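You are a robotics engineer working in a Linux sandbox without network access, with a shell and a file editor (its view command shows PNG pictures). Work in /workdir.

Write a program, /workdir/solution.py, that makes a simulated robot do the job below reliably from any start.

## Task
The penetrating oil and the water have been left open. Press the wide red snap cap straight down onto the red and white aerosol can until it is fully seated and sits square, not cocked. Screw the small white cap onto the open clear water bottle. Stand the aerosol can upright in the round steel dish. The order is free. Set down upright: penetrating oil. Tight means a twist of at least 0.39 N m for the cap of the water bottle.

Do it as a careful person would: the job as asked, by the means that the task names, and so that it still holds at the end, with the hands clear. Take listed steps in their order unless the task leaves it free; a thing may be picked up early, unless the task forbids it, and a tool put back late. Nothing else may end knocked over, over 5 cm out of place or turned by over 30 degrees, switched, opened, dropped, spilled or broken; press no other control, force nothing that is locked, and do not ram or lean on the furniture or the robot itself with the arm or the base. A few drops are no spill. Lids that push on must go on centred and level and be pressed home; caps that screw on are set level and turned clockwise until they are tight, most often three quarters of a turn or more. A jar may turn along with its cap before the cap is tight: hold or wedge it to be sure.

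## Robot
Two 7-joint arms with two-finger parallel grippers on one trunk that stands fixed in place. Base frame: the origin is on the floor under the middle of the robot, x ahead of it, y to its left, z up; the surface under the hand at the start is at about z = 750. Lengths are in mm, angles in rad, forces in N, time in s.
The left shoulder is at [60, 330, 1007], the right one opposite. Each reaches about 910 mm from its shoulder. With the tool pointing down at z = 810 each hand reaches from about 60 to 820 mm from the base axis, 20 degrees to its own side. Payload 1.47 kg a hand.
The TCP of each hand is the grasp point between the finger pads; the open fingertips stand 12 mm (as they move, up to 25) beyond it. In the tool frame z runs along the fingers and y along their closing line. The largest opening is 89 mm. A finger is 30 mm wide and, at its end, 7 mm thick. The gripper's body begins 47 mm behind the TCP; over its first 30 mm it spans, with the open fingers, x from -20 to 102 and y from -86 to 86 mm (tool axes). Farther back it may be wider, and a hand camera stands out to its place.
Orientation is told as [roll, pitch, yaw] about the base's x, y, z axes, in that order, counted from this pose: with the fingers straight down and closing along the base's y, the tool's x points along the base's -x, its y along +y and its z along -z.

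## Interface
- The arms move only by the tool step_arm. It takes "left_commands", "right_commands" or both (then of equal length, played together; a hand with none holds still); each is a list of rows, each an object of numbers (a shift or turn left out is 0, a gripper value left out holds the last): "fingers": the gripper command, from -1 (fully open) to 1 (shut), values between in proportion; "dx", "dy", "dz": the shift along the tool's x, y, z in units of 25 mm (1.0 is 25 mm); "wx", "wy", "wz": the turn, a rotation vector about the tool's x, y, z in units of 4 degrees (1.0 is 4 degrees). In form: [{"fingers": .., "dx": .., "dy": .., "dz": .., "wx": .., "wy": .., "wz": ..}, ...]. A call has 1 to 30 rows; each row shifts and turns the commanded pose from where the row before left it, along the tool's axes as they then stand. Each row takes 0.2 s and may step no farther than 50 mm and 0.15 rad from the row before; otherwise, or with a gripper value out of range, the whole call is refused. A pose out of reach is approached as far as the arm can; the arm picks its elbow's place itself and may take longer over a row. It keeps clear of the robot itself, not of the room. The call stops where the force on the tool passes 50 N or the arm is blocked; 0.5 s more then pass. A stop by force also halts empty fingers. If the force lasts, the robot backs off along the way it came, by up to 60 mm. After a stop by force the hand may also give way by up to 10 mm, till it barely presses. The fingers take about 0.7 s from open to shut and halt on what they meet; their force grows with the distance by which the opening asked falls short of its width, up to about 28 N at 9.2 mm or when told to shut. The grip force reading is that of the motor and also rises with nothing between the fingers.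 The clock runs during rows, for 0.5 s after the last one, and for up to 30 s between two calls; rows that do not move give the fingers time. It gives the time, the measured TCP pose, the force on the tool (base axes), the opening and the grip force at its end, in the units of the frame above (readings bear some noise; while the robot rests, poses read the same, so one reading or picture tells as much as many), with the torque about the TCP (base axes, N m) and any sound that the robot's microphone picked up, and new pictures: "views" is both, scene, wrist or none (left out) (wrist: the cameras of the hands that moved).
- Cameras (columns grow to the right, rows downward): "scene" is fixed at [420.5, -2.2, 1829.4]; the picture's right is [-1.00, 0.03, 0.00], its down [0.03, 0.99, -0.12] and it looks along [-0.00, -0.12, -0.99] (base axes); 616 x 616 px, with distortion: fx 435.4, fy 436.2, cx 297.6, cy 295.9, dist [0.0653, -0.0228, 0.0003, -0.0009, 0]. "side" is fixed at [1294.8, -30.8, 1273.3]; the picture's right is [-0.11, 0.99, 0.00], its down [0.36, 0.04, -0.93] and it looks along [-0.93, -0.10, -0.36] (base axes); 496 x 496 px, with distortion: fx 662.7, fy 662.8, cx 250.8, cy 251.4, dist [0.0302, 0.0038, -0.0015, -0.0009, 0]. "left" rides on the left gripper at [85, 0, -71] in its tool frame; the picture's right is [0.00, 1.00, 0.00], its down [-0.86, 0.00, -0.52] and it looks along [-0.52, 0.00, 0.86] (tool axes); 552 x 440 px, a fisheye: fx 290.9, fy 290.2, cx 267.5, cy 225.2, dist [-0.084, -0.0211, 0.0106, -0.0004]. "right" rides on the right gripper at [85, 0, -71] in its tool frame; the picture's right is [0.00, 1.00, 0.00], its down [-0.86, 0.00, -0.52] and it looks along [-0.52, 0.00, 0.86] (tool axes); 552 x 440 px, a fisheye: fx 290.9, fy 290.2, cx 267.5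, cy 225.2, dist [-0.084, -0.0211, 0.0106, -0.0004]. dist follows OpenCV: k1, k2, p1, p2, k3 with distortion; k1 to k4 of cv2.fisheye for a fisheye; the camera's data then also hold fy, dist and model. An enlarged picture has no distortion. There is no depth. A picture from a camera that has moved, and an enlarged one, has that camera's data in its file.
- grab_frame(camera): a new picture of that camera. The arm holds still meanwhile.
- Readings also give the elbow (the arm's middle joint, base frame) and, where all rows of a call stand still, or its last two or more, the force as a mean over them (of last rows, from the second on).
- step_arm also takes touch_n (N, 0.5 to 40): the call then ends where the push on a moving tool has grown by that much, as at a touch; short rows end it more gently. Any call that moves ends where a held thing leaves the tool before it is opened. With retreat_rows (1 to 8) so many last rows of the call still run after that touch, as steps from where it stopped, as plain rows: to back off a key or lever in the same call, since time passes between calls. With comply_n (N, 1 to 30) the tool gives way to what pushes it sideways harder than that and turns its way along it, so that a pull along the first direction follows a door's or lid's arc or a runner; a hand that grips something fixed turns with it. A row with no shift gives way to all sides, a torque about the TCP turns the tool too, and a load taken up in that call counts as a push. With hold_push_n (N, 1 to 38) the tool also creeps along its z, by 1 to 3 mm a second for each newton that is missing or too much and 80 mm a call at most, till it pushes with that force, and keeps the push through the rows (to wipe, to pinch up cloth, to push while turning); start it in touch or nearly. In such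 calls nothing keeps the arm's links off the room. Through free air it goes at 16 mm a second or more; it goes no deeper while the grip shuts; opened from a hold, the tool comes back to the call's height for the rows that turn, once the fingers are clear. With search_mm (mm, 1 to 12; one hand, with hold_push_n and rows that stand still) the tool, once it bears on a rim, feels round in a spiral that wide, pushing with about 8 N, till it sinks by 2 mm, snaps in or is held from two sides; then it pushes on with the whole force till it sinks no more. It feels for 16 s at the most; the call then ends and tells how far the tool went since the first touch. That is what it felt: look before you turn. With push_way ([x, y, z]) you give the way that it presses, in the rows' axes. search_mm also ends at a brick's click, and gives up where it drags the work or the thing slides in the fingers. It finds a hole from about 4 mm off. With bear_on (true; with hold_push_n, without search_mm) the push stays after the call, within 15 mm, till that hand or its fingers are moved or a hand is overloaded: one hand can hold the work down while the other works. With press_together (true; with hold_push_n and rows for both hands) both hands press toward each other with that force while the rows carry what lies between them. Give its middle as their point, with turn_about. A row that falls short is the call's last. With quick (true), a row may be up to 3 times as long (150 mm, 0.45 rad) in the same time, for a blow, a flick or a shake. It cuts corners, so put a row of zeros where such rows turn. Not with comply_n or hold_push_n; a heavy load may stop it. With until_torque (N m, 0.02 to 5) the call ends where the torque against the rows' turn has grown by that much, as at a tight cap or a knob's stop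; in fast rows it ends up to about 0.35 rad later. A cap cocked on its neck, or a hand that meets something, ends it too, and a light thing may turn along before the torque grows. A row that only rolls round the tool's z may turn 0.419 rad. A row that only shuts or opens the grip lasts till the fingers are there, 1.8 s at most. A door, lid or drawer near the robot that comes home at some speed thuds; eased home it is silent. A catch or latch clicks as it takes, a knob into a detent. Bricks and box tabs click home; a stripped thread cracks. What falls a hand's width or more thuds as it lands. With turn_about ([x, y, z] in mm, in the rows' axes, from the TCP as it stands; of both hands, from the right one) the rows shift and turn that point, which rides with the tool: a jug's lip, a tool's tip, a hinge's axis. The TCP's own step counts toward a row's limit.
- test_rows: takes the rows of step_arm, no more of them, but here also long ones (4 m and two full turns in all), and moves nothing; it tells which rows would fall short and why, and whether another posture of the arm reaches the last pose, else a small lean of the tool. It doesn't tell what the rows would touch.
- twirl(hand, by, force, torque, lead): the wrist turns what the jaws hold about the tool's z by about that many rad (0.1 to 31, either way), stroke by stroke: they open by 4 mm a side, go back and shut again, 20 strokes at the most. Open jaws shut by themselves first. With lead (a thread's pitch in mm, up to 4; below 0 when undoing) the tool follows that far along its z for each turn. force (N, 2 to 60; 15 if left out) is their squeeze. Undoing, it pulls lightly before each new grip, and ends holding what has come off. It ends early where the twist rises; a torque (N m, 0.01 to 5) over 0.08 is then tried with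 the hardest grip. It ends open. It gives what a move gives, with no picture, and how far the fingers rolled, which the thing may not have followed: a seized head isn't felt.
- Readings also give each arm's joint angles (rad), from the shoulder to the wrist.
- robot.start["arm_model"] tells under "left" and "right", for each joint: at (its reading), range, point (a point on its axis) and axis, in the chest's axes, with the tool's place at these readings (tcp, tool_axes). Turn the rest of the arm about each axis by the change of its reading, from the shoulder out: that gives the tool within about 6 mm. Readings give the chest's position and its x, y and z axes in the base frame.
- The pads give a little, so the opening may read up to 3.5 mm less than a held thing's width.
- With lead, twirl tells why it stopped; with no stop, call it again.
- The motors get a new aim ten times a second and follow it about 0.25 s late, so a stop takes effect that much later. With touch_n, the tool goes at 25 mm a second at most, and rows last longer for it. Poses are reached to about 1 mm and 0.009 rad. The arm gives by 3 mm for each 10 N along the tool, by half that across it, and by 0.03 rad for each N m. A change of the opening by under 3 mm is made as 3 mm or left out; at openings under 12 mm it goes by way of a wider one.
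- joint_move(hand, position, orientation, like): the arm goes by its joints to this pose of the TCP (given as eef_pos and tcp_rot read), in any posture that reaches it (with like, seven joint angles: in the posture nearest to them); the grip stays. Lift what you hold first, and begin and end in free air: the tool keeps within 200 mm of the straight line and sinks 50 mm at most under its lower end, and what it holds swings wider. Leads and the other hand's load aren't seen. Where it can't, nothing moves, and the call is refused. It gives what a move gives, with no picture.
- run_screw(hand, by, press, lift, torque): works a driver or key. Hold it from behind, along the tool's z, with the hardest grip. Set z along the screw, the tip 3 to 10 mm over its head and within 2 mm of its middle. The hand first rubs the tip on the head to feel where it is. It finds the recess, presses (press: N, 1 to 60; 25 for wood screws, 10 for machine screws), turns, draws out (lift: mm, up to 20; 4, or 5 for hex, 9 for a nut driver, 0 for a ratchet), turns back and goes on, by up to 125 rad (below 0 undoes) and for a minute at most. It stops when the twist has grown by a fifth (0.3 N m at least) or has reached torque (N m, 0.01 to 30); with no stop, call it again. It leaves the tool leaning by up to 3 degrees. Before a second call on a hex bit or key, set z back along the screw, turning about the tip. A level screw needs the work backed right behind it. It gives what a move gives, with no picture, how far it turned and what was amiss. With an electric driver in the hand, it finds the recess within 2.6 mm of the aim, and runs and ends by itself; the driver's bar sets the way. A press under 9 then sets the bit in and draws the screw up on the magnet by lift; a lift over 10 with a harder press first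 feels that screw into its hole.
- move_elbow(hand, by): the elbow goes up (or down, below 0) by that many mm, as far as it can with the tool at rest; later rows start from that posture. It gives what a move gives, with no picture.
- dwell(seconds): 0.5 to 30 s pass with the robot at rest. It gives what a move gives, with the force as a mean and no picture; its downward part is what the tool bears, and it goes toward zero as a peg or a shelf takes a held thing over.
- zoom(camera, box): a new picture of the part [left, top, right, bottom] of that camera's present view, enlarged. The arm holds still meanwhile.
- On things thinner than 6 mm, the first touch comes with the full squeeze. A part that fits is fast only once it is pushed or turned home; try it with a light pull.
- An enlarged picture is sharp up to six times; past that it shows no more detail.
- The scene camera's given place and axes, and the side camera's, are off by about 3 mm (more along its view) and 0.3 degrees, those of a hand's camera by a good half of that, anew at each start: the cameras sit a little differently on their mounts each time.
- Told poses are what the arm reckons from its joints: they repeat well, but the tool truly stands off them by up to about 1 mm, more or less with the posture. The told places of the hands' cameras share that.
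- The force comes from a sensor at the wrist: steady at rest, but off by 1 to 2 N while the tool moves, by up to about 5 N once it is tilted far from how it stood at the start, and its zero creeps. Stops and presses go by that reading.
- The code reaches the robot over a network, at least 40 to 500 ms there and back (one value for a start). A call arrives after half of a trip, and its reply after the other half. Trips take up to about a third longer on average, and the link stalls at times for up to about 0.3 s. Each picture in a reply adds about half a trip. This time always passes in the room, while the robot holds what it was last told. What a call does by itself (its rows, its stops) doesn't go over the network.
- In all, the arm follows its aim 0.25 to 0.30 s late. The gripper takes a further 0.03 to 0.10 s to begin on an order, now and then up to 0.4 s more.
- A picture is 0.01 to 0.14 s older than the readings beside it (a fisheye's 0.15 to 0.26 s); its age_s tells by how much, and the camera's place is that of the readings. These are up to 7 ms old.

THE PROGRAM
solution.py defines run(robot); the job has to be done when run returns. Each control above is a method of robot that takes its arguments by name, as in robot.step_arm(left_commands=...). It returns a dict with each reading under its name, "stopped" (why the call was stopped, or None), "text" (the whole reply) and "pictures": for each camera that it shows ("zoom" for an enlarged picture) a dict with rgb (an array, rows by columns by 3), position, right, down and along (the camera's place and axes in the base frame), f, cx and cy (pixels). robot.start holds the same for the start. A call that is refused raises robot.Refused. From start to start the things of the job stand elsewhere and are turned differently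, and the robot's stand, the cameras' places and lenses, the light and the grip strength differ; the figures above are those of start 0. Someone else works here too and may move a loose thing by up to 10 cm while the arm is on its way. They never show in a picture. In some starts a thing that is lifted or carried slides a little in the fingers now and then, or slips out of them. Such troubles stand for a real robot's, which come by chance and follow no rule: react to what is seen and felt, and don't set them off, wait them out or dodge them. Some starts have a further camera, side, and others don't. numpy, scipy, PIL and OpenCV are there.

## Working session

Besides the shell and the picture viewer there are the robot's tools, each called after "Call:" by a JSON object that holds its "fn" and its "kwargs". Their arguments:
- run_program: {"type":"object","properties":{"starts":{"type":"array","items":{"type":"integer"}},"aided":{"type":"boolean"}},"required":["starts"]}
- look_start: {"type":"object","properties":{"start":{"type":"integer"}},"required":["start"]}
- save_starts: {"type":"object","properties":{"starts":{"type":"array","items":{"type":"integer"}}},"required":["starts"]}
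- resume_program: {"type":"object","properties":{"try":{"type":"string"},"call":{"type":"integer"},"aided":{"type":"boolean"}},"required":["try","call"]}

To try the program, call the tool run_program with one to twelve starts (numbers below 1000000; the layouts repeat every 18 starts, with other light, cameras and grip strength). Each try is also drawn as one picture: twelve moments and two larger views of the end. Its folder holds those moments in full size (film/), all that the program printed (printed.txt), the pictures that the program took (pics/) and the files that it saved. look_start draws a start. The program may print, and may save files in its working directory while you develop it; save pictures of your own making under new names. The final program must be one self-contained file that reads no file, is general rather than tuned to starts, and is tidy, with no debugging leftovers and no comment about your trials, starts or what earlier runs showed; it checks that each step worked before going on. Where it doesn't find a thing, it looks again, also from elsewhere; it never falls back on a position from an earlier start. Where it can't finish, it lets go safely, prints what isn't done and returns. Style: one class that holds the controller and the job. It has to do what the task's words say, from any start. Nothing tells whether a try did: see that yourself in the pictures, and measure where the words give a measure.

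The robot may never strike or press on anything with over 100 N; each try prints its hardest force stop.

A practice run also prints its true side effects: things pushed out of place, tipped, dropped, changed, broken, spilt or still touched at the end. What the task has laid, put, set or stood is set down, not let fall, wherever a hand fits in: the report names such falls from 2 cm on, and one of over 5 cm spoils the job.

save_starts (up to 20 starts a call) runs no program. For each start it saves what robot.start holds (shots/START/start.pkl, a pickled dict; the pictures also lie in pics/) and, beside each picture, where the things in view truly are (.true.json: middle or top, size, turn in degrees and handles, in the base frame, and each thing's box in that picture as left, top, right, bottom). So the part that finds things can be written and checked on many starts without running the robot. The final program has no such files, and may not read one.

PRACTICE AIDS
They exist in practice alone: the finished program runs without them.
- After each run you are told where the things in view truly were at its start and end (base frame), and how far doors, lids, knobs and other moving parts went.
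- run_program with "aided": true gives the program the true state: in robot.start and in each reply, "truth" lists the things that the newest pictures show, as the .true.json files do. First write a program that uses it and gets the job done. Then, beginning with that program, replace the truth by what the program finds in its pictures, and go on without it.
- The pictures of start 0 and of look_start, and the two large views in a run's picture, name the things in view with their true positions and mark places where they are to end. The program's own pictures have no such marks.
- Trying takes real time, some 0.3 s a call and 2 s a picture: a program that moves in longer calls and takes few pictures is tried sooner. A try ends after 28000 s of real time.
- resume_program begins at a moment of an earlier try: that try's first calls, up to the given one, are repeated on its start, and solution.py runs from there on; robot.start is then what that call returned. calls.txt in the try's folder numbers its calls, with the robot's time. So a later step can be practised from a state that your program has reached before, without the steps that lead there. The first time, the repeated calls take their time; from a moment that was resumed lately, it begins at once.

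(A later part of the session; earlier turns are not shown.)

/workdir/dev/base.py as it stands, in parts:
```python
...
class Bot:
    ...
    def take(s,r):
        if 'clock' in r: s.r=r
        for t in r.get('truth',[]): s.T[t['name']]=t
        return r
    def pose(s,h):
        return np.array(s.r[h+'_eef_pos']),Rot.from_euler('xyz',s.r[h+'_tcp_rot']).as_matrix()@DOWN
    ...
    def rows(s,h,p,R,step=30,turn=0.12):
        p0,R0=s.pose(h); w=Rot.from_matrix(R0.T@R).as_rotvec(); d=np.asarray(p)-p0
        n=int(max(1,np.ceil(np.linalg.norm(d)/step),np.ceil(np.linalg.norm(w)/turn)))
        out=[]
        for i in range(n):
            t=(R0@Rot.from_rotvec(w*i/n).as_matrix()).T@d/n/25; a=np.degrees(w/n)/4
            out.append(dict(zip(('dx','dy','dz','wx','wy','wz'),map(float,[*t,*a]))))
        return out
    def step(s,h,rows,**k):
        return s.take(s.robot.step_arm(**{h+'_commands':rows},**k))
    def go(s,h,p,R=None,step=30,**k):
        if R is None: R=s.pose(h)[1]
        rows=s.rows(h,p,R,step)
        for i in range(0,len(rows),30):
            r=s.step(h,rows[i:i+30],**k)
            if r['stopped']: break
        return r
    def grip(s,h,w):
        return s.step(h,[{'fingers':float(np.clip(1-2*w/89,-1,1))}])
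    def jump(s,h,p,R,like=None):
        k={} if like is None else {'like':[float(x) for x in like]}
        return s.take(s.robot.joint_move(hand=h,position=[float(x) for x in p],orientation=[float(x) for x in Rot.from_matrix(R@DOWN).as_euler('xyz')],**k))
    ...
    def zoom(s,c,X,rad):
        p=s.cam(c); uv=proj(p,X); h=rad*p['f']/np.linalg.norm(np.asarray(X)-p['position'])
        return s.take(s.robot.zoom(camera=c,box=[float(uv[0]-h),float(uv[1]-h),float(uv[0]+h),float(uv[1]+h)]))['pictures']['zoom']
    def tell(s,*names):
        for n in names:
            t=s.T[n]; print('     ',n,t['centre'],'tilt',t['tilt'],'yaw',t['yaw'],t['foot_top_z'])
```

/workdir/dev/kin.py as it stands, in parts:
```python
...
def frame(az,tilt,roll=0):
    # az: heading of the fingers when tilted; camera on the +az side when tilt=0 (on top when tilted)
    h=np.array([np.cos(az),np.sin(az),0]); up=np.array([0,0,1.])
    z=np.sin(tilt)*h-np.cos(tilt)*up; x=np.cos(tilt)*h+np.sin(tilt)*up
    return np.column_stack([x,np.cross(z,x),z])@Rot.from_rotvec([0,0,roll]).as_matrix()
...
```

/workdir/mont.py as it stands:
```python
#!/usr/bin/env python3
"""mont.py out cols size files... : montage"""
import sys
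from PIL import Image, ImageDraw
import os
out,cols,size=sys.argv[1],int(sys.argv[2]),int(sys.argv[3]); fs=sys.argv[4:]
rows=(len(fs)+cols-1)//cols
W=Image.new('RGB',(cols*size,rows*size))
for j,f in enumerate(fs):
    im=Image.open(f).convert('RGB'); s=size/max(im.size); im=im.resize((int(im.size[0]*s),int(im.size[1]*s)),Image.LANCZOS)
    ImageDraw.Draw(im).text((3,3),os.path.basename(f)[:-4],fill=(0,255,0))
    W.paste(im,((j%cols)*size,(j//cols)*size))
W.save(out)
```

Call:
{"fn": "resume_program", "kwargs": {"try": "004_start5", "call": 24, "aided": true}}

```text
start 5: the program ran to its end; ended at 62 s after 16 calls; force stops 0; side effects: water bottle is still touched; water bottle/cap is still touched; picture: runs/006_start5/film.png
truly, at the start (base frame, mm): penetrating oil can middle [732.0, -64.0, 831.0], turned 156.0 degrees; bottle of water middle [448.0, 85.0, 844.0], turned -24.0 degrees; nipple dish top [441.0, -163.0, 764.0], turned 27.0 degrees; steel parts dish middle [441.0, -163.0, 771.0], turned 27.0 degrees; lid middle [620.0, -90.0, 773.0], turned -90.0 degrees; spanner middle [635.0, -250.0, 754.0], turned -78.0 degrees; cap of the water bottle middle [560.0, 30.0, 758.0], turned -90.0 degrees
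truly, at the end (base frame, mm): penetrating oil can middle [732.0, -64.0, 831.0], turned 156.0 degrees; bottle of water middle [448.0, 85.0, 844.0], turned -24.0 degrees; nipple dish top [441.0, -163.0, 764.0], turned 27.0 degrees; cap of the water bottle middle [449.0, 84.0, 934.0], turned -154.0 degrees; lid middle [620.0, -90.0, 773.0], turned -90.0 degrees; steel parts dish middle [441.0, -163.0, 771.0], turned 27.0 degrees; spoke nipple middle [694.0, 326.0, 878.0], turned 31.0 degrees; spoke nipple middle [719.0, 300.0, 875.0], turned 34.0 degrees; spoke nipple middle [675.0, 356.0, 878.0], turned 32.0 degrees; spoke nipple middle [748.0, 281.0, 870.0], turned 22.0 degrees; spoke nipple middle [780.0, 268.0, 863.0], turned 40.0 degrees; spanner middle [635.0, -250.0, 754.0], turned -78.0 degrees; spoke 7 anticlockwise of the valve hole middle [765.0, 342.0, 842.0], turned to 0.0 degrees (shut 0.0, open 25.0); spoke 6 anticlockwise of the valve hole middle [756.0, 359.0, 867.0], turned to -0.0 degrees (shut 0.0, open 25.0); axle nut middle [740.0, -185.0, 754.0], turned -90.0 degrees; spoke 5 anticlockwise of the valve hole middle [724.0, 392.0, 842.0], turned to 0.0 degrees (shut 0.0, open 25.0)
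truly, parts that move: spoke 8 anticlockwise of the valve hole turns from 0 (shut) to 25 (open) degrees: 0 at the start, 0 to 0 on the way, 0 at the end; spoke 6 anticlockwise of the valve hole turns from 0 (shut) to 25 (open) degrees: -0 at the start, -0 to -0 on the way, -0 at the end; spoke 7 anticlockwise of the valve hole turns from 0 (shut) to 25 (open) degrees: 0 at the start, 0 to 0 on the way, 0 at the end; spoke 9 anticlockwise of the valve hole turns from 0 (shut) to 25 (open) degrees: 0 at the start, 0 to 0 on the way, 0 at the end; spoke 5 anticlockwise of the valve hole turns from 0 (shut) to 25 (open) degrees: 0 at the start, 0 to 0 on the way, 0 at the end; spoke 3 anticlockwise of the valve hole turns from 0 (shut) to 25 (open) degrees: -0 at the start, -0 to -0 on the way, -0 at the end
 86.0 bot [448.0, 85.0] -24.0 None {}
[47.0] turn [450.8, 83.0, 949.3] [0.0, 0.0, -0.937] F [-2.1, -2.4, 6.0] M [-0.06, 0.08, 0.03] LM 0.09 cap [449.0, 85.0, 936.0] 0 62.0 bot [448.0, 85.0] -24.0 None {}
[48.6] turn [449.9, 82.9, 948.9] [0.0, -0.002, -1.358] F [-2.5, -2.7, 6.3] M [-0.09, 0.06, 0.03] LM 0.1 cap [449.0, 85.0, 936.0] 0 37.0 bot [448.0, 85.0] -24.0 None {}
[50.2] turn [449.8, 83.2, 948.7] [0.0, -0.005, -1.773] F [-3.5, -3.0, 6.8] M [-0.12, 0.13, 0.03] LM 0.08 cap [449.0, 86.0, 936.0] 0 14.0 bot [449.0, 85.0] -24.0 None {}
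[51.9] turn [449.4, 83.4, 948.4] [0.0, -0.005, -2.192] F [-3.9, -3.1, 5.7] M [-0.15, 0.06, 0.04] LM 0.01 cap [450.0, 86.0, 936.0] 1 -10.0 bot [449.0, 85.0] -24.0 None {}
[53.5] turn [448.9, 83.5, 948.1] [0.002, -0.005, -2.609] F [-3.3, -1.7, 5.0] M [-0.09, 0.14, 0.02] LM 0.07 cap [450.0, 85.0, 935.0] 1 -34.0 bot [449.0, 85.0] -24.0 None {}
[55.1] turn [448.7, 84.2, 948.1] [0.003, -0.005, -3.033] F [-4.4, -1.8, 6.6] M [-0.13, 0.02, 0.02] LM 0.03 cap [450.0, 85.0, 935.0] 1 -58.0 bot [449.0, 85.0] -24.0 None {}
[56.6] turn [448.7, 84.5, 947.8] [0.003, -0.004, 2.838] F [-4.4, -0.5, 5.4] M [-0.14, 0.03, 0.03] LM 0.08 cap [450.0, 85.0, 935.0] 1 -82.0 bot [449.0, 85.0] -24.0 None {}
[58.2] turn [449.0, 84.6, 947.4] [0.005, -0.003, 2.418] F [-3.8, 0.1, 4.3] M [-0.07, 0.1, 0.01] LM 0.11 cap [449.0, 84.0, 935.0] 0 -106.0 bot [449.0, 84.0] -24.0 None {}
[59.8] turn [449.1, 85.1, 947.1] [0.005, -0.005, 2.0] F [-2.8, 1.0, 5.8] M [-0.2, 0.09, 0.03] LM 0.08 cap [449.0, 84.0, 934.0] 0 -130.0 bot [449.0, 84.0] -24.0 None {}
[61.4] turn [449.5, 85.6, 946.8] [0.007, -0.004, 1.578] F [-1.7, 2.0, 5.4] M [-0.08, 0.11, 0.01] LM 0.1 cap [449.0, 85.0, 934.0] 0 -154.0 bot [448.0, 85.0] -24.0 None {}
clock: 61.4
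left_eef_pos: [448.4, 85.1, 862.0]
left_tcp_rot: [-0.017, -1.182, -1.551]
left_ft_force: [0.2, -1.0, 1.2]
left_moment: [0.22, -0.03, 0.1]
left_width: 58.3
left_finger_force: 25.6
left_joint angles: [0.382, 0.244, -0.274, 2.405, 1.51, 1.232, 0.545]
left_elbow: [176.8, 297.9, 1279.0]
right_eef_pos: [449.5, 85.6, 946.8]
right_tcp_rot: [0.007, -0.004, 1.578]
right_ft_force: [-1.7, 2.0, 5.4]
right_moment: [-0.08, 0.11, 0.01]
right_width: 31.5
right_finger_force: 28.0
right_joint angles: [1.155, 0.377, -0.407, 1.641, 0.168, 1.159, 2.272]
right_elbow: [141.0, -199.0, 1262.0]
right joints allow a turn about the tool's z of: [0.873, -5.585]
chest position: [-0.2, 0.0, 1007.0]
chest axes: [[1.0, 0.0, 0.0001], [0.0, 1.0, -0.0001], [-0.0001, 0.0001, 1.0]]
```

```bash
cd /workdir; ls runs; head -4 runs/006_start5/printed.txt | cut -c1-260; tail -3 runs/006_start5/calls.txt
cat > solution.py <<'EOF'
import sys; sys.path.insert(0,'/workdir/dev')
from plan import *
CAP='cap of the water bottle'; BOT='bottle of water'
def run(robot):
    b=Bot(robot); h='right'; g='left'
    b.pics=pickle.load(open('/workdir/shots/5/start.pkl','rb'))['pictures']
    b.step(h,[{}])
    def log(tag):
        r=b.r; t=b.T[CAP]; print(f"[{r['clock']}]",tag,r[h+'_eef_pos'],r[h+'_tcp_rot'],'F',r[h+'_ft_force'],'M',r[h+'_moment'],'LM',r[g+'_moment'][2],'w',r[h+'_width'],'cap',t['centre'],t['tilt'],t['yaw'],'bot',b.T[BOT]['yaw'],r['stopped'],{k:v for k,v in r.items() if k not in('text','truth','pictures','stopped','clock') and not k.startswith(('left_','right_','chest')) and 'joints allow' not in k})
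    B=np.array(b.T[BOT]['centre'][:2])
    b.grip(h,42); log('open')
    b.step(h,[{'wz':-5.0}]*13); log('back')
    b.grip(h,0); log('shut')
    for i in range(11):
        r=b.step(h,[{'wz':1.5}]*4,hold_push_n=4,until_torque=0.5); log('turn')
        if r['stopped']: break
    b.zoom('side',np.r_[B,930],50)
    b.take(robot.dwell(seconds=1)); log('dwell')
    b.grip(h,42); log('open')
    b.take(robot.twirl(hand=h,by=3.0,torque=0.55,lead=3.0)); log('twirl')
    b.step(h,[{'dz':-1}]*2); log('up')
    b.zoom('side',np.r_[B,930],50)
EOF
```

```text
002_start5
003_start5
004_start5
005_start23
005_start5
006_start5
[40.5] centred [450.6, 83.0, 965.3] [-0.003, 0.005, -0.518] F [0.0, -0.1, -0.1] M [0.01, 0.0, 0.0] LM 0.11 cap [448.0, 84.0, 952.0] 0 86.0 bot [448.0, 84.0] -24.0 None {}
[43.5] touch [450.9, 83.0, 949.5] [-0.002, 0.003, -0.518] F [0.2, 0.1, 0.3] M [-0.06, 0.02, 0.01] LM 0.11 cap [448.0, 85.0, 937.0] 0 86.0 bot [448.0, 85.0] -24.0 stopped in row 11 (right hand): the force on the tool changed by as much as was asked; the command
[45.5] push [451.2, 83.4, 949.5] [-0.002, 0.003, -0.518] F [-1.7, -2.1, 7.0] M [-0.2, 0.03, 0.05] LM 0.06 cap [449.0, 85.0, 937.0] 0 86.0 bot [448.0, 85.0] -24.0 None {}
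[47.0] turn [450.8, 83.0, 949.3] [0.0, 0.0, -0.937] F [-2.1, -2.4, 6.0] M [-0.06, 0.08, 0.03] LM 0.09 cap [449.0, 85.0, 936.0] 0 62.0 bot [448.0, 85.0] -24.0 None {}
38 59.8 s step_arm
39 61.4 s step_arm
40 61.6 s zoom
```

Call:
{"fn": "resume_program", "kwargs": {"try": "006_start5", "call": 39, "aided": true}}

```text
start 5: the program ran to its end; ended at 89 s after 11 calls; force stops 0; side effects: water bottle is still touched; picture: runs/007_start5/film.png
truly, at the start (base frame, mm): penetrating oil can middle [732.0, -64.0, 831.0], turned 156.0 degrees; bottle of water middle [448.0, 85.0, 844.0], turned -24.0 degrees; nipple dish top [441.0, -163.0, 764.0], turned 27.0 degrees; steel parts dish middle [441.0, -163.0, 771.0], turned 27.0 degrees; lid middle [620.0, -90.0, 773.0], turned -90.0 degrees; spanner middle [635.0, -250.0, 754.0], turned -78.0 degrees; cap of the water bottle middle [560.0, 30.0, 758.0], turned -90.0 degrees
truly, at the end (base frame, mm): penetrating oil can middle [732.0, -64.0, 831.0], turned 156.0 degrees; bottle of water middle [448.0, 84.0, 844.0], turned -25.0 degrees; nipple dish top [441.0, -163.0, 764.0], turned 27.0 degrees; cap of the water bottle middle [448.0, 84.0, 934.0], turned -163.0 degrees; lid middle [620.0, -90.0, 773.0], turned -90.0 degrees; steel parts dish middle [441.0, -163.0, 771.0], turned 27.0 degrees; spoke nipple middle [694.0, 326.0, 878.0], turned 31.0 degrees; spoke nipple middle [719.0, 300.0, 875.0], turned 34.0 degrees; spoke nipple middle [675.0, 356.0, 878.0], turned 32.0 degrees; spoke nipple middle [748.0, 281.0, 870.0], turned 22.0 degrees; spoke nipple middle [780.0, 268.0, 863.0], turned 40.0 degrees; spanner middle [635.0, -250.0, 754.0], turned -78.0 degrees;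 spoke 7 anticlockwise of the valve hole middle [765.0, 342.0, 842.0], turned to 0.0 degrees (shut 0.0, open 25.0); axle nut middle [740.0, -185.0, 754.0], turned -90.0 degrees; spoke 6 anticlockwise of the valve hole middle [756.0, 359.0, 867.0], turned to -0.0 degrees (shut 0.0, open 25.0); spoke 5 anticlockwise of the valve hole middle [724.0, 392.0, 842.0], turned to 0.0 degrees (shut 0.0, open 25.0)
truly, parts that move: spoke 7 anticlockwise of the valve hole turns from 0 (shut) to 25 (open) degrees: 0 at the start, 0 to 0 on the way, 0 at the end; spoke 6 anticlockwise of the valve hole turns from 0 (shut) to 25 (open) degrees: -0 at the start, -0 to -0 on the way, -0 at the end; spoke 5 anticlockwise of the valve hole turns from 0 (shut) to 25 (open) degrees: 0 at the start, 0 to 0 on the way, 0 at the end
[65.1] open [448.7, 85.3, 942.4] [0.009, -0.002, 1.576] F [0.1, 0.0, -0.2] M [0.0, 0.01, 0.0] LM 0.09 w 42.4 cap [448.0, 85.0, 934.0] 0 -153.0 bot -24.0 None {}
[68.4] back [450.3, 83.2, 939.2] [-0.002, 0.003, -0.168] F [0.6, 0.2, -0.1] M [-0.04, 0.08, 0.0] LM 0.1 w 42.4 cap [448.0, 85.0, 934.0] 0 -153.0 bot -24.0 None {}
[70.2] shut [450.6, 83.0, 939.6] [0.0, 0.002, -0.169] F [0.6, 1.2, 0.2] M [0.02, 0.03, 0.0] LM 0.11 w 31.2 cap [448.0, 84.0, 934.0] 0 -153.0 bot -24.0 None {}
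[71.3] turn [450.9, 83.4, 940.0] [0.0, -0.002, -0.213] F [1.2, 0.6, 0.7] M [-0.03, 0.04, -0.07] LM 0.17 w 31.2 cap [448.0, 84.0, 934.0] 0 -155.0 bot -25.0 stopped in row 3 (right hand): the torque grew by the amount asked; the commanded pose is now the measured one {'stopped in row 3 (right hand)': 'the torque grew by the amount asked; the commanded pose is now the measured one'}
[73.5] dwell [450.9, 83.4, 940.0] [0.0, -0.002, -0.211] F [1.2, 0.3, 0.7] M [-0.03, 0.03, -0.04] LM 0.15 w 31.2 cap [448.0, 84.0, 934.0] 0 -155.0 bot -25.0 None {}
[74.6] open [450.6, 83.3, 939.6] [0.0, 0.0, -0.211] F [0.4, -0.3, -0.3] M [0.04, 0.07, 0.0] LM 0.09 w 42.4 cap [448.0, 84.0, 934.0] 0 -155.0 bot -25.0 None {}
[87.0] twirl [450.0, 83.5, 940.4] [0.0, -0.004, -0.327] F [0.6, 0.2, -0.2] M [-0.03, 0.09, -0.01] LM 0.07 w 47.1 cap [448.0, 84.0, 934.0] 0 -163.0 bot -25.0 the twist at the wrist rose to the torque asked for {'fingers rolled': 0.017, 'strokes': 2}
[88.2] up [449.6, 83.5, 989.9] [0.0, -0.002, -0.327] F [0.5, 0.0, 0.1] M [-0.01, 0.08, 0.0] LM 0.05 w 47.1 cap [448.0, 84.0, 934.0] 0 -163.0 bot -25.0 None {}
```

```bash
cd /workdir; d=$(ls -d runs/* | tail -1); cut -c1-420 $d/printed.txt; ./mont.py /tmp/m.png 4 400 runs/006_start5/pics/*zoom.png $d/pics/*zoom.png
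```

```text
[65.1] open [448.7, 85.3, 942.4] [0.009, -0.002, 1.576] F [0.1, 0.0, -0.2] M [0.0, 0.01, 0.0] LM 0.09 w 42.4 cap [448.0, 85.0, 934.0] 0 -153.0 bot -24.0 None {}
[68.4] back [450.3, 83.2, 939.2] [-0.002, 0.003, -0.168] F [0.6, 0.2, -0.1] M [-0.04, 0.08, 0.0] LM 0.1 w 42.4 cap [448.0, 85.0, 934.0] 0 -153.0 bot -24.0 None {}
[70.2] shut [450.6, 83.0, 939.6] [0.0, 0.002, -0.169] F [0.6, 1.2, 0.2] M [0.02, 0.03, 0.0] LM 0.11 w 31.2 cap [448.0, 84.0, 934.0] 0 -153.0 bot -24.0 None {}
[71.3] turn [450.9, 83.4, 940.0] [0.0, -0.002, -0.213] F [1.2, 0.6, 0.7] M [-0.03, 0.04, -0.07] LM 0.17 w 31.2 cap [448.0, 84.0, 934.0] 0 -155.0 bot -25.0 stopped in row 3 (right hand): the torque grew by the amount asked; the commanded pose is now the measured one {'stopped in row 3 (right hand)': 'the torque grew by the amount asked; the commanded pose is now the measured one'}
[73.5] dwell [450.9, 83.4, 940.0] [0.0, -0.002, -0.211] F [1.2, 0.3, 0.7] M [-0.03, 0.03, -0.04] LM 0.15 w 31.2 cap [448.0, 84.0, 934.0] 0 -155.0 bot -25.0 None {}
[74.6] open [450.6, 83.3, 939.6] [0.0, 0.0, -0.211] F [0.4, -0.3, -0.3] M [0.04, 0.07, 0.0] LM 0.09 w 42.4 cap [448.0, 84.0, 934.0] 0 -155.0 bot -25.0 None {}
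[87.0] twirl [450.0, 83.5, 940.4] [0.0, -0.004, -0.327] F [0.6, 0.2, -0.2] M [-0.03, 0.09, -0.01] LM 0.07 w 47.1 cap [448.0, 84.0, 934.0] 0 -163.0 bot -25.0 the twist at the wrist rose to the torque asked for {'fingers rolled': 0.017, 'strokes': 2}
[88.2] up [449.6, 83.5, 989.9] [0.0, -0.002, -0.327] F [0.5, 0.0, 0.1] M [-0.01, 0.08, 0.0] LM 0.05 w 47.1 cap [448.0, 84.0, 934.0] 0 -163.0 bot -25.0 None {}
```

View /tmp/m.png

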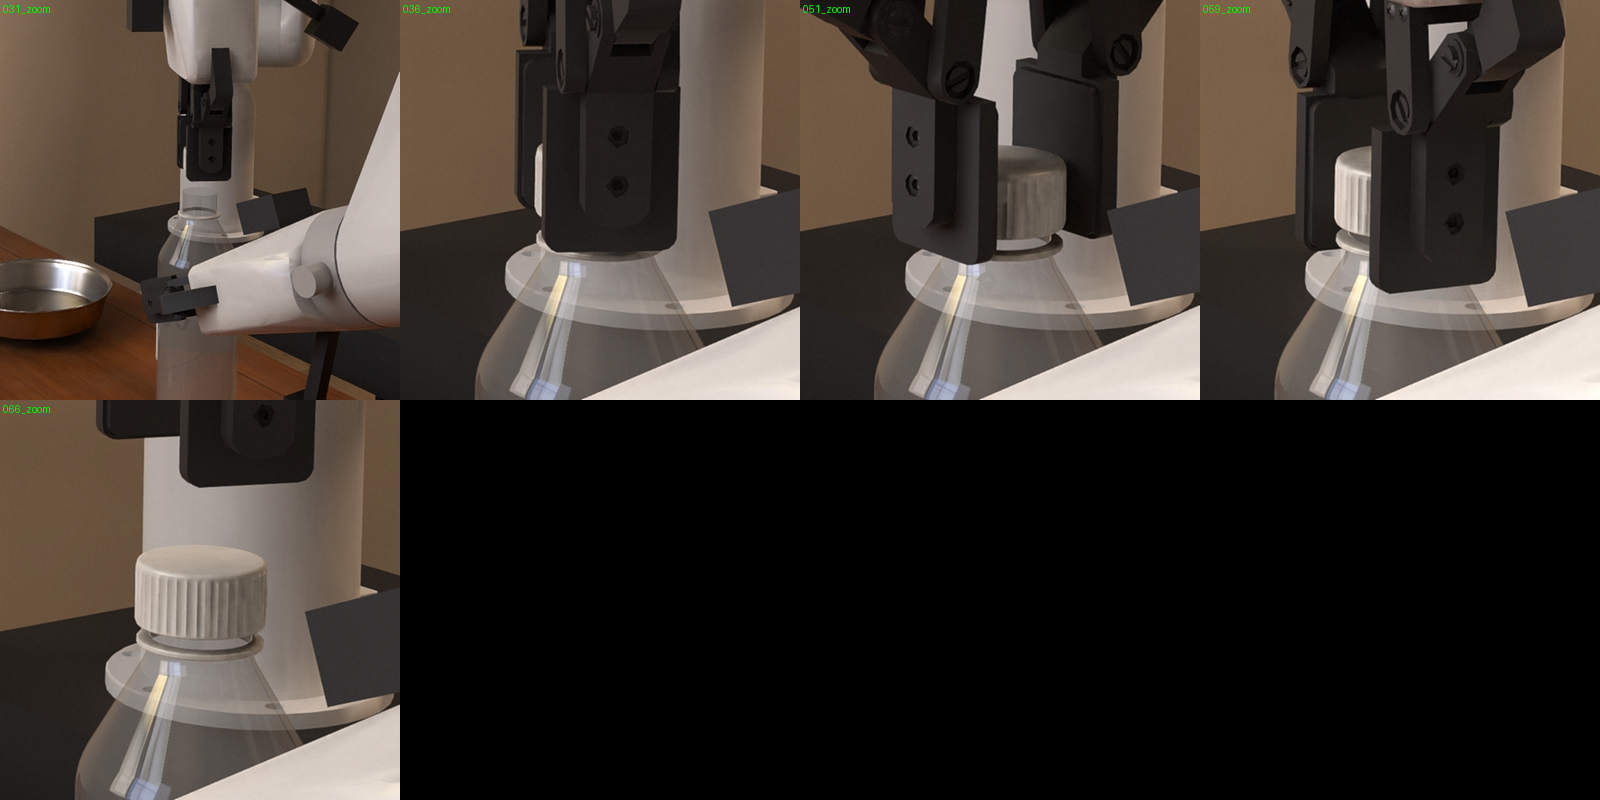

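```bash
cd /workdir
cat > solution.py <<'EOF'
import sys; sys.path.insert(0,'/workdir/dev')
from plan import *
CAP='cap of the water bottle'; BOT='bottle of water'
def run(robot):
    b=Bot(robot); h='right'; g='left'
    b.pics=pickle.load(open('/workdir/shots/5/start.pkl','rb'))['pictures']
    def log(tag):
        r=b.r; t=b.T[CAP]; print(f"[{r['clock']}]",tag,r[h+'_eef_pos'],r[h+'_tcp_rot'],'F',r[h+'_ft_force'],'M',r[h+'_moment'],'LM',r[g+'_moment'][2],'w',r[h+'_width'],'cap',t['centre'],t['tilt'],t['yaw'],'bot',b.T[BOT]['yaw'],(r['stopped'] or '')[:70],{k:v for k,v in r.items() if k not in('text','truth','pictures','stopped','clock') and not k.startswith(('left_','right_','chest','stopped')) and 'joints allow' not in k})
    b.step(h,[{}]); log('zero')
    B=np.array(b.T[BOT]['centre'][:2])
    for i in range(4):
        b.step(h,[{'dz':-0.08}]); log('up2')
    b.grip(h,42); log('open')
    x,R=b.pose(h); R=frame(np.radians(150),0)
    b.step(h,[{'wz':-5.0}]*13); log('back')
    for i in range(2): b.go(h,np.r_[B,954]); log('go')
    b.grip(h,0); log('shut')
    for i in range(12):
        r=b.step(h,[{'wz':1.5,'dz':3.5/60/25}]*4,until_torque=0.5); log('turn')
        if r['stopped']: break
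    b.zoom('side',np.r_[B,930],50)
    b.take(robot.dwell(seconds=1)); log('dwell')
    for i in range(5):
        r=b.step(h,[{'wz':0.5}]+[{}]*2); log('nudge')
    b.grip(h,42); log('open')
    b.take(robot.twirl(hand=h,by=3.0,torque=0.55,lead=3.5)); log('twirl')
    b.step(h,[{'dz':-1}]*2); log('up')
    b.zoom('side',np.r_[B,930],50)
EOF
```

```text
(no output)
```

Call:
{"fn": "resume_program", "kwargs": {"try": "006_start5", "call": 39, "aided": true}}

```text
start 5: the program ran to its end; ended at 102 s after 22 calls; force stops 0; side effects: water bottle is still touched; picture: runs/008_start5/film.png
truly, at the start (base frame, mm): penetrating oil can middle [732.0, -64.0, 831.0], turned 156.0 degrees; bottle of water middle [448.0, 85.0, 844.0], turned -24.0 degrees; nipple dish top [441.0, -163.0, 764.0], turned 27.0 degrees; steel parts dish middle [441.0, -163.0, 771.0], turned 27.0 degrees; lid middle [620.0, -90.0, 773.0], turned -90.0 degrees; spanner middle [635.0, -250.0, 754.0], turned -78.0 degrees; cap of the water bottle middle [560.0, 30.0, 758.0], turned -90.0 degrees
truly, at the end (base frame, mm): penetrating oil can middle [732.0, -64.0, 831.0], turned 156.0 degrees; bottle of water middle [448.0, 84.0, 844.0], turned -25.0 degrees; nipple dish top [441.0, -163.0, 764.0], turned 27.0 degrees; cap of the water bottle middle [448.0, 84.0, 934.0], turned -180.0 degrees; lid middle [620.0, -90.0, 773.0], turned -90.0 degrees; steel parts dish middle [441.0, -163.0, 771.0], turned 27.0 degrees; spoke nipple middle [694.0, 326.0, 878.0], turned 31.0 degrees; spoke nipple middle [719.0, 300.0, 875.0], turned 34.0 degrees; spoke nipple middle [675.0, 356.0, 878.0], turned 32.0 degrees; spoke nipple middle [748.0, 281.0, 870.0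], turned 22.0 degrees; spoke nipple middle [663.0, 390.0, 876.0], turned 37.0 degrees; spoke nipple middle [780.0, 268.0, 863.0], turned 40.0 degrees; spanner middle [635.0, -250.0, 754.0], turned -78.0 degrees; spoke 7 anticlockwise of the valve hole middle [765.0, 342.0, 842.0], turned to 0.0 degrees (shut 0.0, open 25.0); axle nut middle [740.0, -185.0, 754.0], turned -90.0 degrees; spoke 6 anticlockwise of the valve hole middle [756.0, 359.0, 867.0], turned to -0.0 degrees (shut 0.0, open 25.0)
truly, parts that move: spoke 7 anticlockwise of the valve hole turns from 0 (shut) to 25 (open) degrees: 0 at the start, 0 to 0 on the way, 0 at the end; spoke 6 anticlockwise of the valve hole turns from 0 (shut) to 25 (open) degrees: -0 at the start, -0 to -0 on the way, -0 at the end; spoke 5 anticlockwise of the valve hole turns from 0 (shut) to 25 (open) degrees: 0 at the start, 0 to 0 on the way, 0 at the end
0.05, 0.06, 0.0] LM 0.07 w 42.4 cap [448.0, 84.0, 934.0] 0 -153.0 bot -24.0  {}
[72.3] back [449.8, 83.5, 947.2] [-0.001, -0.002, -0.167] F [0.3, 0.0, 0.0] M [0.0, 0.05, -0.01] LM 0.08 w 42.4 cap [448.0, 84.0, 934.0] 0 -153.0 bot -24.0  {}
[73.3] go [449.2, 83.8, 954.1] [-0.002, -0.002, -0.174] F [0.1, 0.3, 0.0] M [-0.04, 0.02, 0.0] LM 0.07 w 42.4 cap [448.0, 84.0, 934.0] 0 -153.0 bot -24.0  {}
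[74.3] go [448.2, 83.8, 953.9] [-0.002, -0.002, -0.174] F [0.3, 0.2, -0.1] M [-0.03, 0.05, 0.0] LM 0.09 w 42.4 cap [448.0, 84.0, 934.0] 0 -153.0 bot -24.0  {}
[76.0] shut [448.2, 83.8, 954.0] [-0.002, -0.002, -0.174] F [0.6, 0.4, 0.2] M [-0.03, 0.07, 0.0] LM 0.09 w 31.5 cap [448.0, 84.0, 934.0] 0 -153.0 bot -24.0  {}
[77.8] turn [448.4, 84.2, 953.8] [-0.002, -0.004, -0.558] F [0.6, 0.5, 0.0] M [0.04, 0.07, -0.08] LM 0.14 w 31.5 cap [448.0, 84.0, 934.0] 0 -175.0 bot -25.0 stopped in row 4 (right hand): the torque grew by the amount asked; th {}
[80.0] dwell [448.3, 84.2, 953.8] [-0.002, -0.004, -0.557] F [0.6, 0.0, -0.1] M [0.04, 0.05, -0.11] LM 0.15 w 31.5 cap [448.0, 84.0, 934.0] 0 -174.0 bot -25.0  {}
[81.4] nudge [448.1, 84.2, 953.8] [-0.002, -0.003, -0.578] F [-0.1, -0.3, 0.3] M [-0.05, 0.01, 0.32] LM -0.24 w 31.5 cap [448.0, 84.0, 934.0] 0 -176.0 bot -26.0  {}
[82.8] nudge [447.8, 84.2, 953.7] [-0.002, -0.003, -0.606] F [0.3, -0.3, 0.1] M [-0.01, 0.1, 0.6] LM -0.56 w 31.5 cap [448.0, 84.0, 934.0] 0 -177.0 bot -26.0  {}
[84.1] nudge [447.8, 84.3, 953.7] [-0.002, -0.004, -0.637] F [0.8, 0.0, 0.2] M [-0.04, 0.07, 0.66] LM -0.59 w 31.5 cap [448.0, 84.0, 934.0] 0 -179.0 bot -26.0  {}
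[85.7] nudge [447.7, 84.4, 953.6] [-0.002, -0.004, -0.667] F [0.8, -0.3, -0.3] M [-0.04, 0.06, 0.71] LM -0.66 w 31.5 cap [448.0, 84.0, 934.0] 0 179.0 bot -26.0  {}
[87.0] nudge [447.7, 84.4, 953.7] [-0.003, -0.004, -0.705] F [0.9, -0.1, -0.1] M [-0.02, 0.06, 0.7] LM -0.67 w 31.5 cap [448.0, 84.0, 934.0] 0 177.0 bot -26.0  {}
[88.2] open [447.7, 84.4, 953.6] [-0.003, -0.004, -0.723] F [0.0, -0.4, 0.0] M [0.05, 0.01, 0.0] LM 0.12 w 41.6 cap [448.0, 85.0, 934.0] 0 179.0 bot -25.0  {}
[100.5] twirl [447.0, 84.9, 954.0] [-0.003, -0.007, -0.813] F [0.1, 0.2, -0.1] M [-0.04, 0.02, 0.0] LM 0.07 w 47.1 cap [448.0, 84.0, 934.0] 0 -180.0 bot -25.0 the twist at the wrist rose to the torque asked for {'fingers rolled': 0.017, 'strokes': 2}
[101.7] up [446.9, 84.7, 1003.5] [-0.005, -0.005, -0.813] F [0.9, -0.1, -0.2] M [0.0, 0.14, -0.01] LM 0.07 w 47.1 cap [448.0, 84.0, 934.0] 0 -180.0 bot -25.0  {}
```

```bash
cd /workdir; d=$(ls -d runs/* | tail -1); head -12 $d/printed.txt | cut -c1-220
```

```text
[63.1] zero [448.9, 85.0, 942.5] [0.007, -0.004, 1.578] F [-1.4, 2.1, 4.7] M [-0.12, 0.29, -0.04] LM 0.11 w 31.2 cap [448.0, 84.0, 934.0] 0 -153.0 bot -24.0  {}
[64.0] up2 [449.2, 84.6, 942.6] [0.009, -0.005, 1.578] F [-1.2, 2.7, 1.8] M [-0.04, 0.17, -0.02] LM 0.12 w 31.2 cap [449.0, 84.0, 934.0] 0 -153.0 bot -24.0  {}
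[65.0] up2 [449.3, 84.4, 942.6] [0.01, -0.005, 1.579] F [-0.9, 3.1, 0.4] M [0.04, 0.12, -0.02] LM 0.12 w 31.2 cap [449.0, 83.0, 934.0] 0 -152.0 bot -24.0  {}
[66.0] up2 [449.3, 84.1, 942.7] [0.01, -0.005, 1.579] F [-0.3, 3.5, -2.3] M [0.1, 0.09, -0.02] LM 0.1 w 31.2 cap [448.0, 83.0, 934.0] 0 -152.0 bot -24.0  {}
[66.9] up2 [449.2, 83.8, 943.1] [0.012, -0.002, 1.579] F [-0.5, 3.4, -5.9] M [0.06, 0.01, -0.01] LM 0.12 w 31.2 cap [448.0, 83.0, 934.0] 0 -153.0 bot -24.0  {}
[68.9] open [449.0, 84.6, 942.6] [0.01, -0.002, 1.578] F [0.4, 0.3, 0.0] M [-0.05, 0.06, 0.0] LM 0.07 w 42.4 cap [448.0, 84.0, 934.0] 0 -153.0 bot -24.0  {}
[72.3] back [449.8, 83.5, 947.2] [-0.001, -0.002, -0.167] F [0.3, 0.0, 0.0] M [0.0, 0.05, -0.01] LM 0.08 w 42.4 cap [448.0, 84.0, 934.0] 0 -153.0 bot -24.0  {}
[73.3] go [449.2, 83.8, 954.1] [-0.002, -0.002, -0.174] F [0.1, 0.3, 0.0] M [-0.04, 0.02, 0.0] LM 0.07 w 42.4 cap [448.0, 84.0, 934.0] 0 -153.0 bot -24.0  {}
[74.3] go [448.2, 83.8, 953.9] [-0.002, -0.002, -0.174] F [0.3, 0.2, -0.1] M [-0.03, 0.05, 0.0] LM 0.09 w 42.4 cap [448.0, 84.0, 934.0] 0 -153.0 bot -24.0  {}
[76.0] shut [448.2, 83.8, 954.0] [-0.002, -0.002, -0.174] F [0.6, 0.4, 0.2] M [-0.03, 0.07, 0.0] LM 0.09 w 31.5 cap [448.0, 84.0, 934.0] 0 -153.0 bot -24.0  {}
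[77.8] turn [448.4, 84.2, 953.8] [-0.002, -0.004, -0.558] F [0.6, 0.5, 0.0] M [0.04, 0.07, -0.08] LM 0.14 w 31.5 cap [448.0, 84.0, 934.0] 0 -175.0 bot -25.0 stopped in row 4 (right hand): the torque grew by the amount as
[80.0] dwell [448.3, 84.2, 953.8] [-0.002, -0.004, -0.557] F [0.6, 0.0, -0.1] M [0.04, 0.05, -0.11] LM 0.15 w 31.5 cap [448.0, 84.0, 934.0] 0 -174.0 bot -25.0  {}
```

```bash
cd /workdir
cat > solution.py <<'EOF'
import sys; sys.path.insert(0,'/workdir/dev')
from plan import *
CAP='cap of the water bottle'; BOT='bottle of water'
def run(robot):
    b=Bot(robot); h='right'; g='left'
    def log(tag):
        r=b.r; t=b.T[CAP]; x,R=b.pose(h)
        print(tag,r[h+'_eef_pos'],'F',r[h+'_ft_force'],'cap',t['centre'],t['tilt'],'in',R.T@(t['centre']-x),'bot',b.T[BOT]['centre'][:2],b.T[BOT]['tilt'],(r['stopped'] or '')[:20],{k:v for k,v in r.items() if k not in('text','truth','pictures','stopped','clock') and not k.startswith(('left_','right_','chest','stopped')) and 'joints allow' not in k})
    b.step(h,[{}]); x,R=b.pose(h); B=np.array(b.T[BOT]['centre'][:2])
    x0=x+np.r_[B-b.T[CAP]['centre'][:2],-12]
    for off in (2,3,4,5,7):
        p=x0+R@[-off,0,0]
        b.go(h,p,R); b.go(h,p,R)
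        b.step(h,[{'dz':0.08}]*12,touch_n=5); log('touch %d'%off)
        b.step(h,[{'dz':0.06}]*3+[{}]*2); log('  more')
        b.step(h,[{'dz':-0.3}]*3)
    p=x0+R@[-5,0,0]
    b.go(h,p,R); b.go(h,p,R)
    b.step(h,[{'dz':0.08}]*12,touch_n=3); log('touch')
    r=b.step(h,[{}]*3,hold_push_n=8,search_mm=7); log('search')
    b.step(h,[{}]*2); log('zero')
EOF
```

```text
(no output)
```

Call:
{"fn": "resume_program", "kwargs": {"try": "004_start5", "call": 24, "aided": true}}

```text
start 5: the program ran to its end; ended at 90 s after 31 calls; force stops 0; side effects: water bottle is still touched; water bottle/cap is still touched; picture: runs/009_start5/film.png
truly, at the start (base frame, mm): penetrating oil can middle [732.0, -64.0, 831.0], turned 156.0 degrees; bottle of water middle [448.0, 85.0, 844.0], turned -24.0 degrees; nipple dish top [441.0, -163.0, 764.0], turned 27.0 degrees; steel parts dish middle [441.0, -163.0, 771.0], turned 27.0 degrees; lid middle [620.0, -90.0, 773.0], turned -90.0 degrees; spanner middle [635.0, -250.0, 754.0], turned -78.0 degrees; cap of the water bottle middle [560.0, 30.0, 758.0], turned -90.0 degrees
truly, at the end (base frame, mm): penetrating oil can middle [732.0, -64.0, 831.0], turned 156.0 degrees; bottle of water middle [448.0, 85.0, 844.0], turned -22.0 degrees; nipple dish top [441.0, -163.0, 764.0], turned 27.0 degrees; cap of the water bottle middle [448.0, 85.0, 937.0], turned 86.0 degrees; lid middle [620.0, -90.0, 773.0], turned -90.0 degrees; steel parts dish middle [441.0, -163.0, 771.0], turned 27.0 degrees; spoke nipple middle [694.0, 326.0, 878.0], turned 31.0 degrees; spoke nipple middle [719.0, 300.0, 875.0], turned 34.0 degrees; spoke nipple middle [675.0, 356.0, 878.0], turned 32.0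 degrees; spoke nipple middle [748.0, 281.0, 870.0], turned 22.0 degrees; spoke nipple middle [663.0, 390.0, 876.0], turned 37.0 degrees; spoke nipple middle [780.0, 268.0, 863.0], turned 40.0 degrees; spanner middle [635.0, -250.0, 754.0], turned -78.0 degrees; spoke 7 anticlockwise of the valve hole middle [765.0, 342.0, 842.0], turned to 0.0 degrees (shut 0.0, open 25.0); axle nut middle [740.0, -185.0, 754.0], turned -90.0 degrees; spoke 6 anticlockwise of the valve hole middle [756.0, 359.0, 867.0], turned to -0.0 degrees (shut 0.0, open 25.0)
truly, parts that move: spoke 7 anticlockwise of the valve hole turns from 0 (shut) to 25 (open) degrees: 0 at the start, 0 to 0 on the way, 0 at the end; spoke 6 anticlockwise of the valve hole turns from 0 (shut) to 25 (open) degrees: -0 at the start, -0 to -0 on the way, -0 at the end; spoke 5 anticlockwise of the valve hole turns from 0 (shut) to 25 (open) degrees: 0 at the start, 0 to 0 on the way, 0 at the end
touch 2 [451.9, 81.4, 959.1] F [0.1, -0.1, 0.5] cap [449.0, 83.0, 946.0] 0 in [ 3.25 -0.02 13.12] bot [448.0, 84.0] 0 stopped in row 6 (ri {}
  more [452.2, 81.6, 959.0] F [-1.0, -0.5, 5.2] cap [450.0, 83.0, 946.0] 0 in [ 2.51  0.1  13.02] bot [448.0, 84.0] 0  {}
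touch 3 [452.8, 80.8, 959.1] F [-0.1, -0.2, 0.3] cap [450.0, 82.0, 946.0] 0 in [ 2.96 -0.32 13.12] bot [448.0, 84.0] 0 stopped in row 5 (ri {}
  more [453.1, 81.3, 959.0] F [-1.4, -1.9, 6.0] cap [451.0, 83.0, 946.0] 0 in [ 2.58  0.44 13.02] bot [448.0, 84.0] 0  {}
touch 4 [453.7, 81.4, 959.2] F [0.0, -0.2, 0.7] cap [451.0, 83.0, 946.0] 0 in [ 3.07  0.08 13.22] bot [448.0, 84.0] 0 stopped in row 5 (ri {}
  more [453.9, 81.6, 959.1] F [-0.9, -0.3, 5.9] cap [452.0, 83.0, 946.0] 0 in [ 2.25  0.28 13.12] bot [448.0, 84.0] 0  {}
touch 5 [454.1, 80.3, 958.9] F [0.4, -0.2, 0.4] cap [452.0, 82.0, 946.0] 0 in [ 2.6   0.46 12.91] bot [448.0, 84.0] 0 stopped in row 6 (ri {}
  more [454.5, 80.7, 958.8] F [-0.8, -0.8, 5.2] cap [452.0, 82.0, 946.0] 0 in [ 2.75 -0.11 12.81] bot [448.0, 84.0] 0  {}
touch 7 [456.3, 79.6, 958.8] F [0.3, -0.1, 0.8] cap [454.0, 81.0, 946.0] 0 in [ 2.6   0.1  12.82] bot [448.0, 84.0] 0 stopped in row 6 (ri {}
  more [456.4, 79.9, 958.8] F [0.7, -0.1, 5.5] cap [454.0, 81.0, 946.0] 0 in [ 2.57 -0.23 12.81] bot [448.0, 84.0] 0  {}
touch [454.2, 80.7, 959.1] F [0.4, -0.1, 0.3] cap [452.0, 82.0, 946.0] 0 in [ 2.48  0.07 13.11] bot [448.0, 84.0] 0 stopped in row 5 (ri {}
search [449.9, 83.6, 949.5] F [1.3, -0.4, 0.5] cap [447.0, 85.0, 937.0] 0 in [ 3.24 -0.23 12.49] bot [448.0, 85.0] 0 stopped in row 3 (ri {'the right tool went since the first touch': [-4.7, 2.6, -9.5]}
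zero [450.0, 83.6, 949.4] F [0.9, -0.6, 0.2] cap [448.0, 85.0, 937.0] 0 in [ 2.46  0.22 12.4 ] bot [448.0, 85.0] 0  {}
```

```bash
cd /workdir; d=$(ls -d runs/* | tail -1); head -3 $d/printed.txt | cut -c1-220
cat > solution.py <<'EOF'
import sys; sys.path.insert(0,'/workdir/dev')
from plan import *
CAN='penetrating oil can'; LID='lid'; DISH='steel parts dish'
def run(robot):
    b=Bot(robot); h='right'
    def log(tag,n=CAN):
        r=b.r; t=b.T[n]; x,R=b.pose(h)
        print(tag,r[h+'_eef_pos'],'F',r[h+'_ft_force'],'w',r[h+'_width'],n[-3:],t['centre'],t['tilt'],'in',R.T@(t['centre']-x),(r['stopped'] or '')[:20],{k:v for k,v in r.items() if k not in('text','truth','pictures','stopped','clock') and not k.startswith(('left_','right_','chest','stopped')) and 'joints allow' not in k})
    C=np.array(b.T[CAN]['centre'][:2]); D=np.array(b.T[DISH]['centre'][:2]); L=np.array(b.T[LID]['centre'][:2])
    b.go('left',[330,330,1150])
    R=frame(np.radians(20),np.radians(45))
    q=b.arm[h].ik(np.r_[C,1000],R,[0.4,0.3,0,1.3,0,0.3,0])
    b.jump(h,np.r_[C,1000],R,q); b.take(robot.grab_frame(camera=h))
    b.go(h,np.r_[C,860],R); b.take(robot.grab_frame(camera=h)); log('down')
    b.grip(h,0); log('grip')
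    b.go(h,np.r_[C,930],R); log('up'); b.take(robot.grab_frame(camera=h))
    R=frame(np.radians(80),np.radians(45))
    b.go(h,np.r_[D,930],R); log('over'); print(b.q(h)); b.take(robot.grab_frame(camera=h))
    b.step(h,b.rows(h,np.r_[D,862],R,4),touch_n=4); log('touch'); b.tell(DISH)
    b.grip(h,89); log('open')
    b.go(h,np.r_[D,1010],R); log('up')
    R=frame(np.radians(-30),0)
    b.jump(h,np.r_[L,1000],R,[0.4,0.4,0,1.3,0,1.3,0.9])
    b.go(h,np.r_[L,778],R); b.grip(h,0); log('grip',LID); b.take(robot.grab_frame(camera=h))
    b.go(h,np.r_[L,990],R); log('up',LID)
    C=np.array(b.T[CAN]['centre'][:2])
    b.go(h,np.r_[C,990],R); log('over',LID); b.take(robot.grab_frame(camera=h))
    b.go(h,np.r_[C,960],R); log('over',LID); b.take(robot.grab_frame(camera=h))
    b.step(h,[{'dz':0.12}]*20,touch_n=4); log('touch',LID); b.zoom('side',np.r_[C,900],70)
    for i in range(12):
        b.step(h,[{'dz':0.06}]+[{}]*2); log('press',LID)
        if b.r[h+'_ft_force'][2]>36: break
    b.zoom('side',np.r_[C,900],70); b.tell(CAN,DISH)
EOF
```

```text
touch 2 [451.9, 81.4, 959.1] F [0.1, -0.1, 0.5] cap [449.0, 83.0, 946.0] 0 in [ 3.25 -0.02 13.12] bot [448.0, 84.0] 0 stopped in row 6 (ri {}
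  more [452.2, 81.6, 959.0] F [-1.0, -0.5, 5.2] cap [450.0, 83.0, 946.0] 0 in [ 2.51  0.1  13.02] bot [448.0, 84.0] 0  {}
touch 3 [452.8, 80.8, 959.1] F [-0.1, -0.2, 0.3] cap [450.0, 82.0, 946.0] 0 in [ 2.96 -0.32 13.12] bot [448.0, 84.0] 0 stopped in row 5 (ri {}
```

Call:
{"fn": "run_program", "kwargs": {"starts": [5], "aided": true}}

```text
start 5: the program crashed; ended at 15 s after 11 calls; force stops 0; side effects: lubricant tipped; lubricant was dropped, not set down; picture: runs/010_start5/film.png
truly, at the start (base frame, mm): penetrating oil can middle [732.0, -64.0, 831.0], turned 156.0 degrees; bottle of water middle [448.0, 85.0, 844.0], turned -24.0 degrees; nipple dish top [441.0, -163.0, 764.0], turned 27.0 degrees; steel parts dish middle [441.0, -163.0, 771.0], turned 27.0 degrees; lid middle [620.0, -90.0, 773.0], turned -90.0 degrees; spanner middle [635.0, -250.0, 754.0], turned -78.0 degrees; cap of the water bottle middle [560.0, 30.0, 758.0], turned -90.0 degrees
truly, at the end (base frame, mm): penetrating oil can middle [645.0, -129.0, 783.0], turned 114.0 degrees; bottle of water middle [448.0, 85.0, 844.0], turned -24.0 degrees; nipple dish top [441.0, -163.0, 764.0], turned 27.0 degrees; lid middle [465.0, -11.0, 773.0], turned -80.0 degrees; cap of the water bottle middle [560.0, 30.0, 758.0], turned -90.0 degrees; steel parts dish middle [441.0, -163.0, 771.0], turned 27.0 degrees; spanner middle [635.0, -250.0, 754.0], turned -78.0 degrees; axle nut middle [740.0, -185.0, 754.0], turned -90.0 degrees; oily sprocket middle [775.0, -320.0, 751.0], turned -90.0 degrees; kitchen scale middle [730.0, -470.0, 759.0], turned -90.0 degrees; spoke nipple middle [748.0, 281.0, 870.0], turned 22.0 degrees; spoke nipple middle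 [780.0, 268.0, 863.0], turned 40.0 degrees; strip of grey tape middle [927.0, 79.0, 752.0], turned -90.0 degrees; spoke nipple middle [719.0, 300.0, 875.0], turned 34.0 degrees; spoke nipple middle [675.0, 356.0, 878.0], turned 32.0 degrees; kitchen scale tare button middle [644.0, -525.0, 769.0], slid to -0.0 (shut 0.0, open 2.0)
truly, parts that move: spoke 9 anticlockwise of the valve hole turns from 0 (shut) to 25 (open) degrees: 0 at the start, 0 to 0 on the way, 0 at the end; kitchen scale tare button slides from 0 (shut) to 2 (open) mm: -0 at the start, -0 to -0 on the way, -0 at the end
down [731.8, -63.6, 860.1] F [0.3, 0.1, -0.9] w 88.7 can [732.0, -64.0, 831.0] 0 in [-20.62   0.16  20.54]  {}
grip [732.4, -64.2, 860.2] F [0.3, -0.6, -0.4] w 65.2 can [732.0, -63.0, 831.0] 0 in [-20.69  -1.47  20.59]  {}
up [732.5, -63.7, 930.3] F [0.4, 0.3, -0.5] w 15.6 can [733.0, -62.0, 831.0] 0 in [-69.52  -1.22  70.92] stopped in row 3 (ri {}
over [584.4, -114.2, 930.4] F [0.4, 0.6, -0.5] w 0.0 can [644.0, -128.0, 783.0] 90 in [-84.37  54.21 124.15] stopped in row 6 (ri {}
[-1.03  0.52  1.36  2.36 -0.15  0.03 -0.6 ]
Traceback (most recent call last):
  File "solution.py", line 19, in run
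    b.step(h,b.rows(h,np.r_[D,862],R,4),touch_n=4); log('touch'); b.tell(DISH)
    ~~~~~~^^^^^^^^^^^^^^^^^^^^^^^^^^^^^^^^^^^^^^^^
  File "/workdir/dev/base.py", line 43, in step
    return s.take(s.robot.step_arm(**{h+'_commands':rows},**k))
                  ~~~~~~~~~~~~~~~~^^^^^^^^^^^^^^^^^^^^^^^^^^^^
Refused: the rows must be a list of 1 to 30 entries
```

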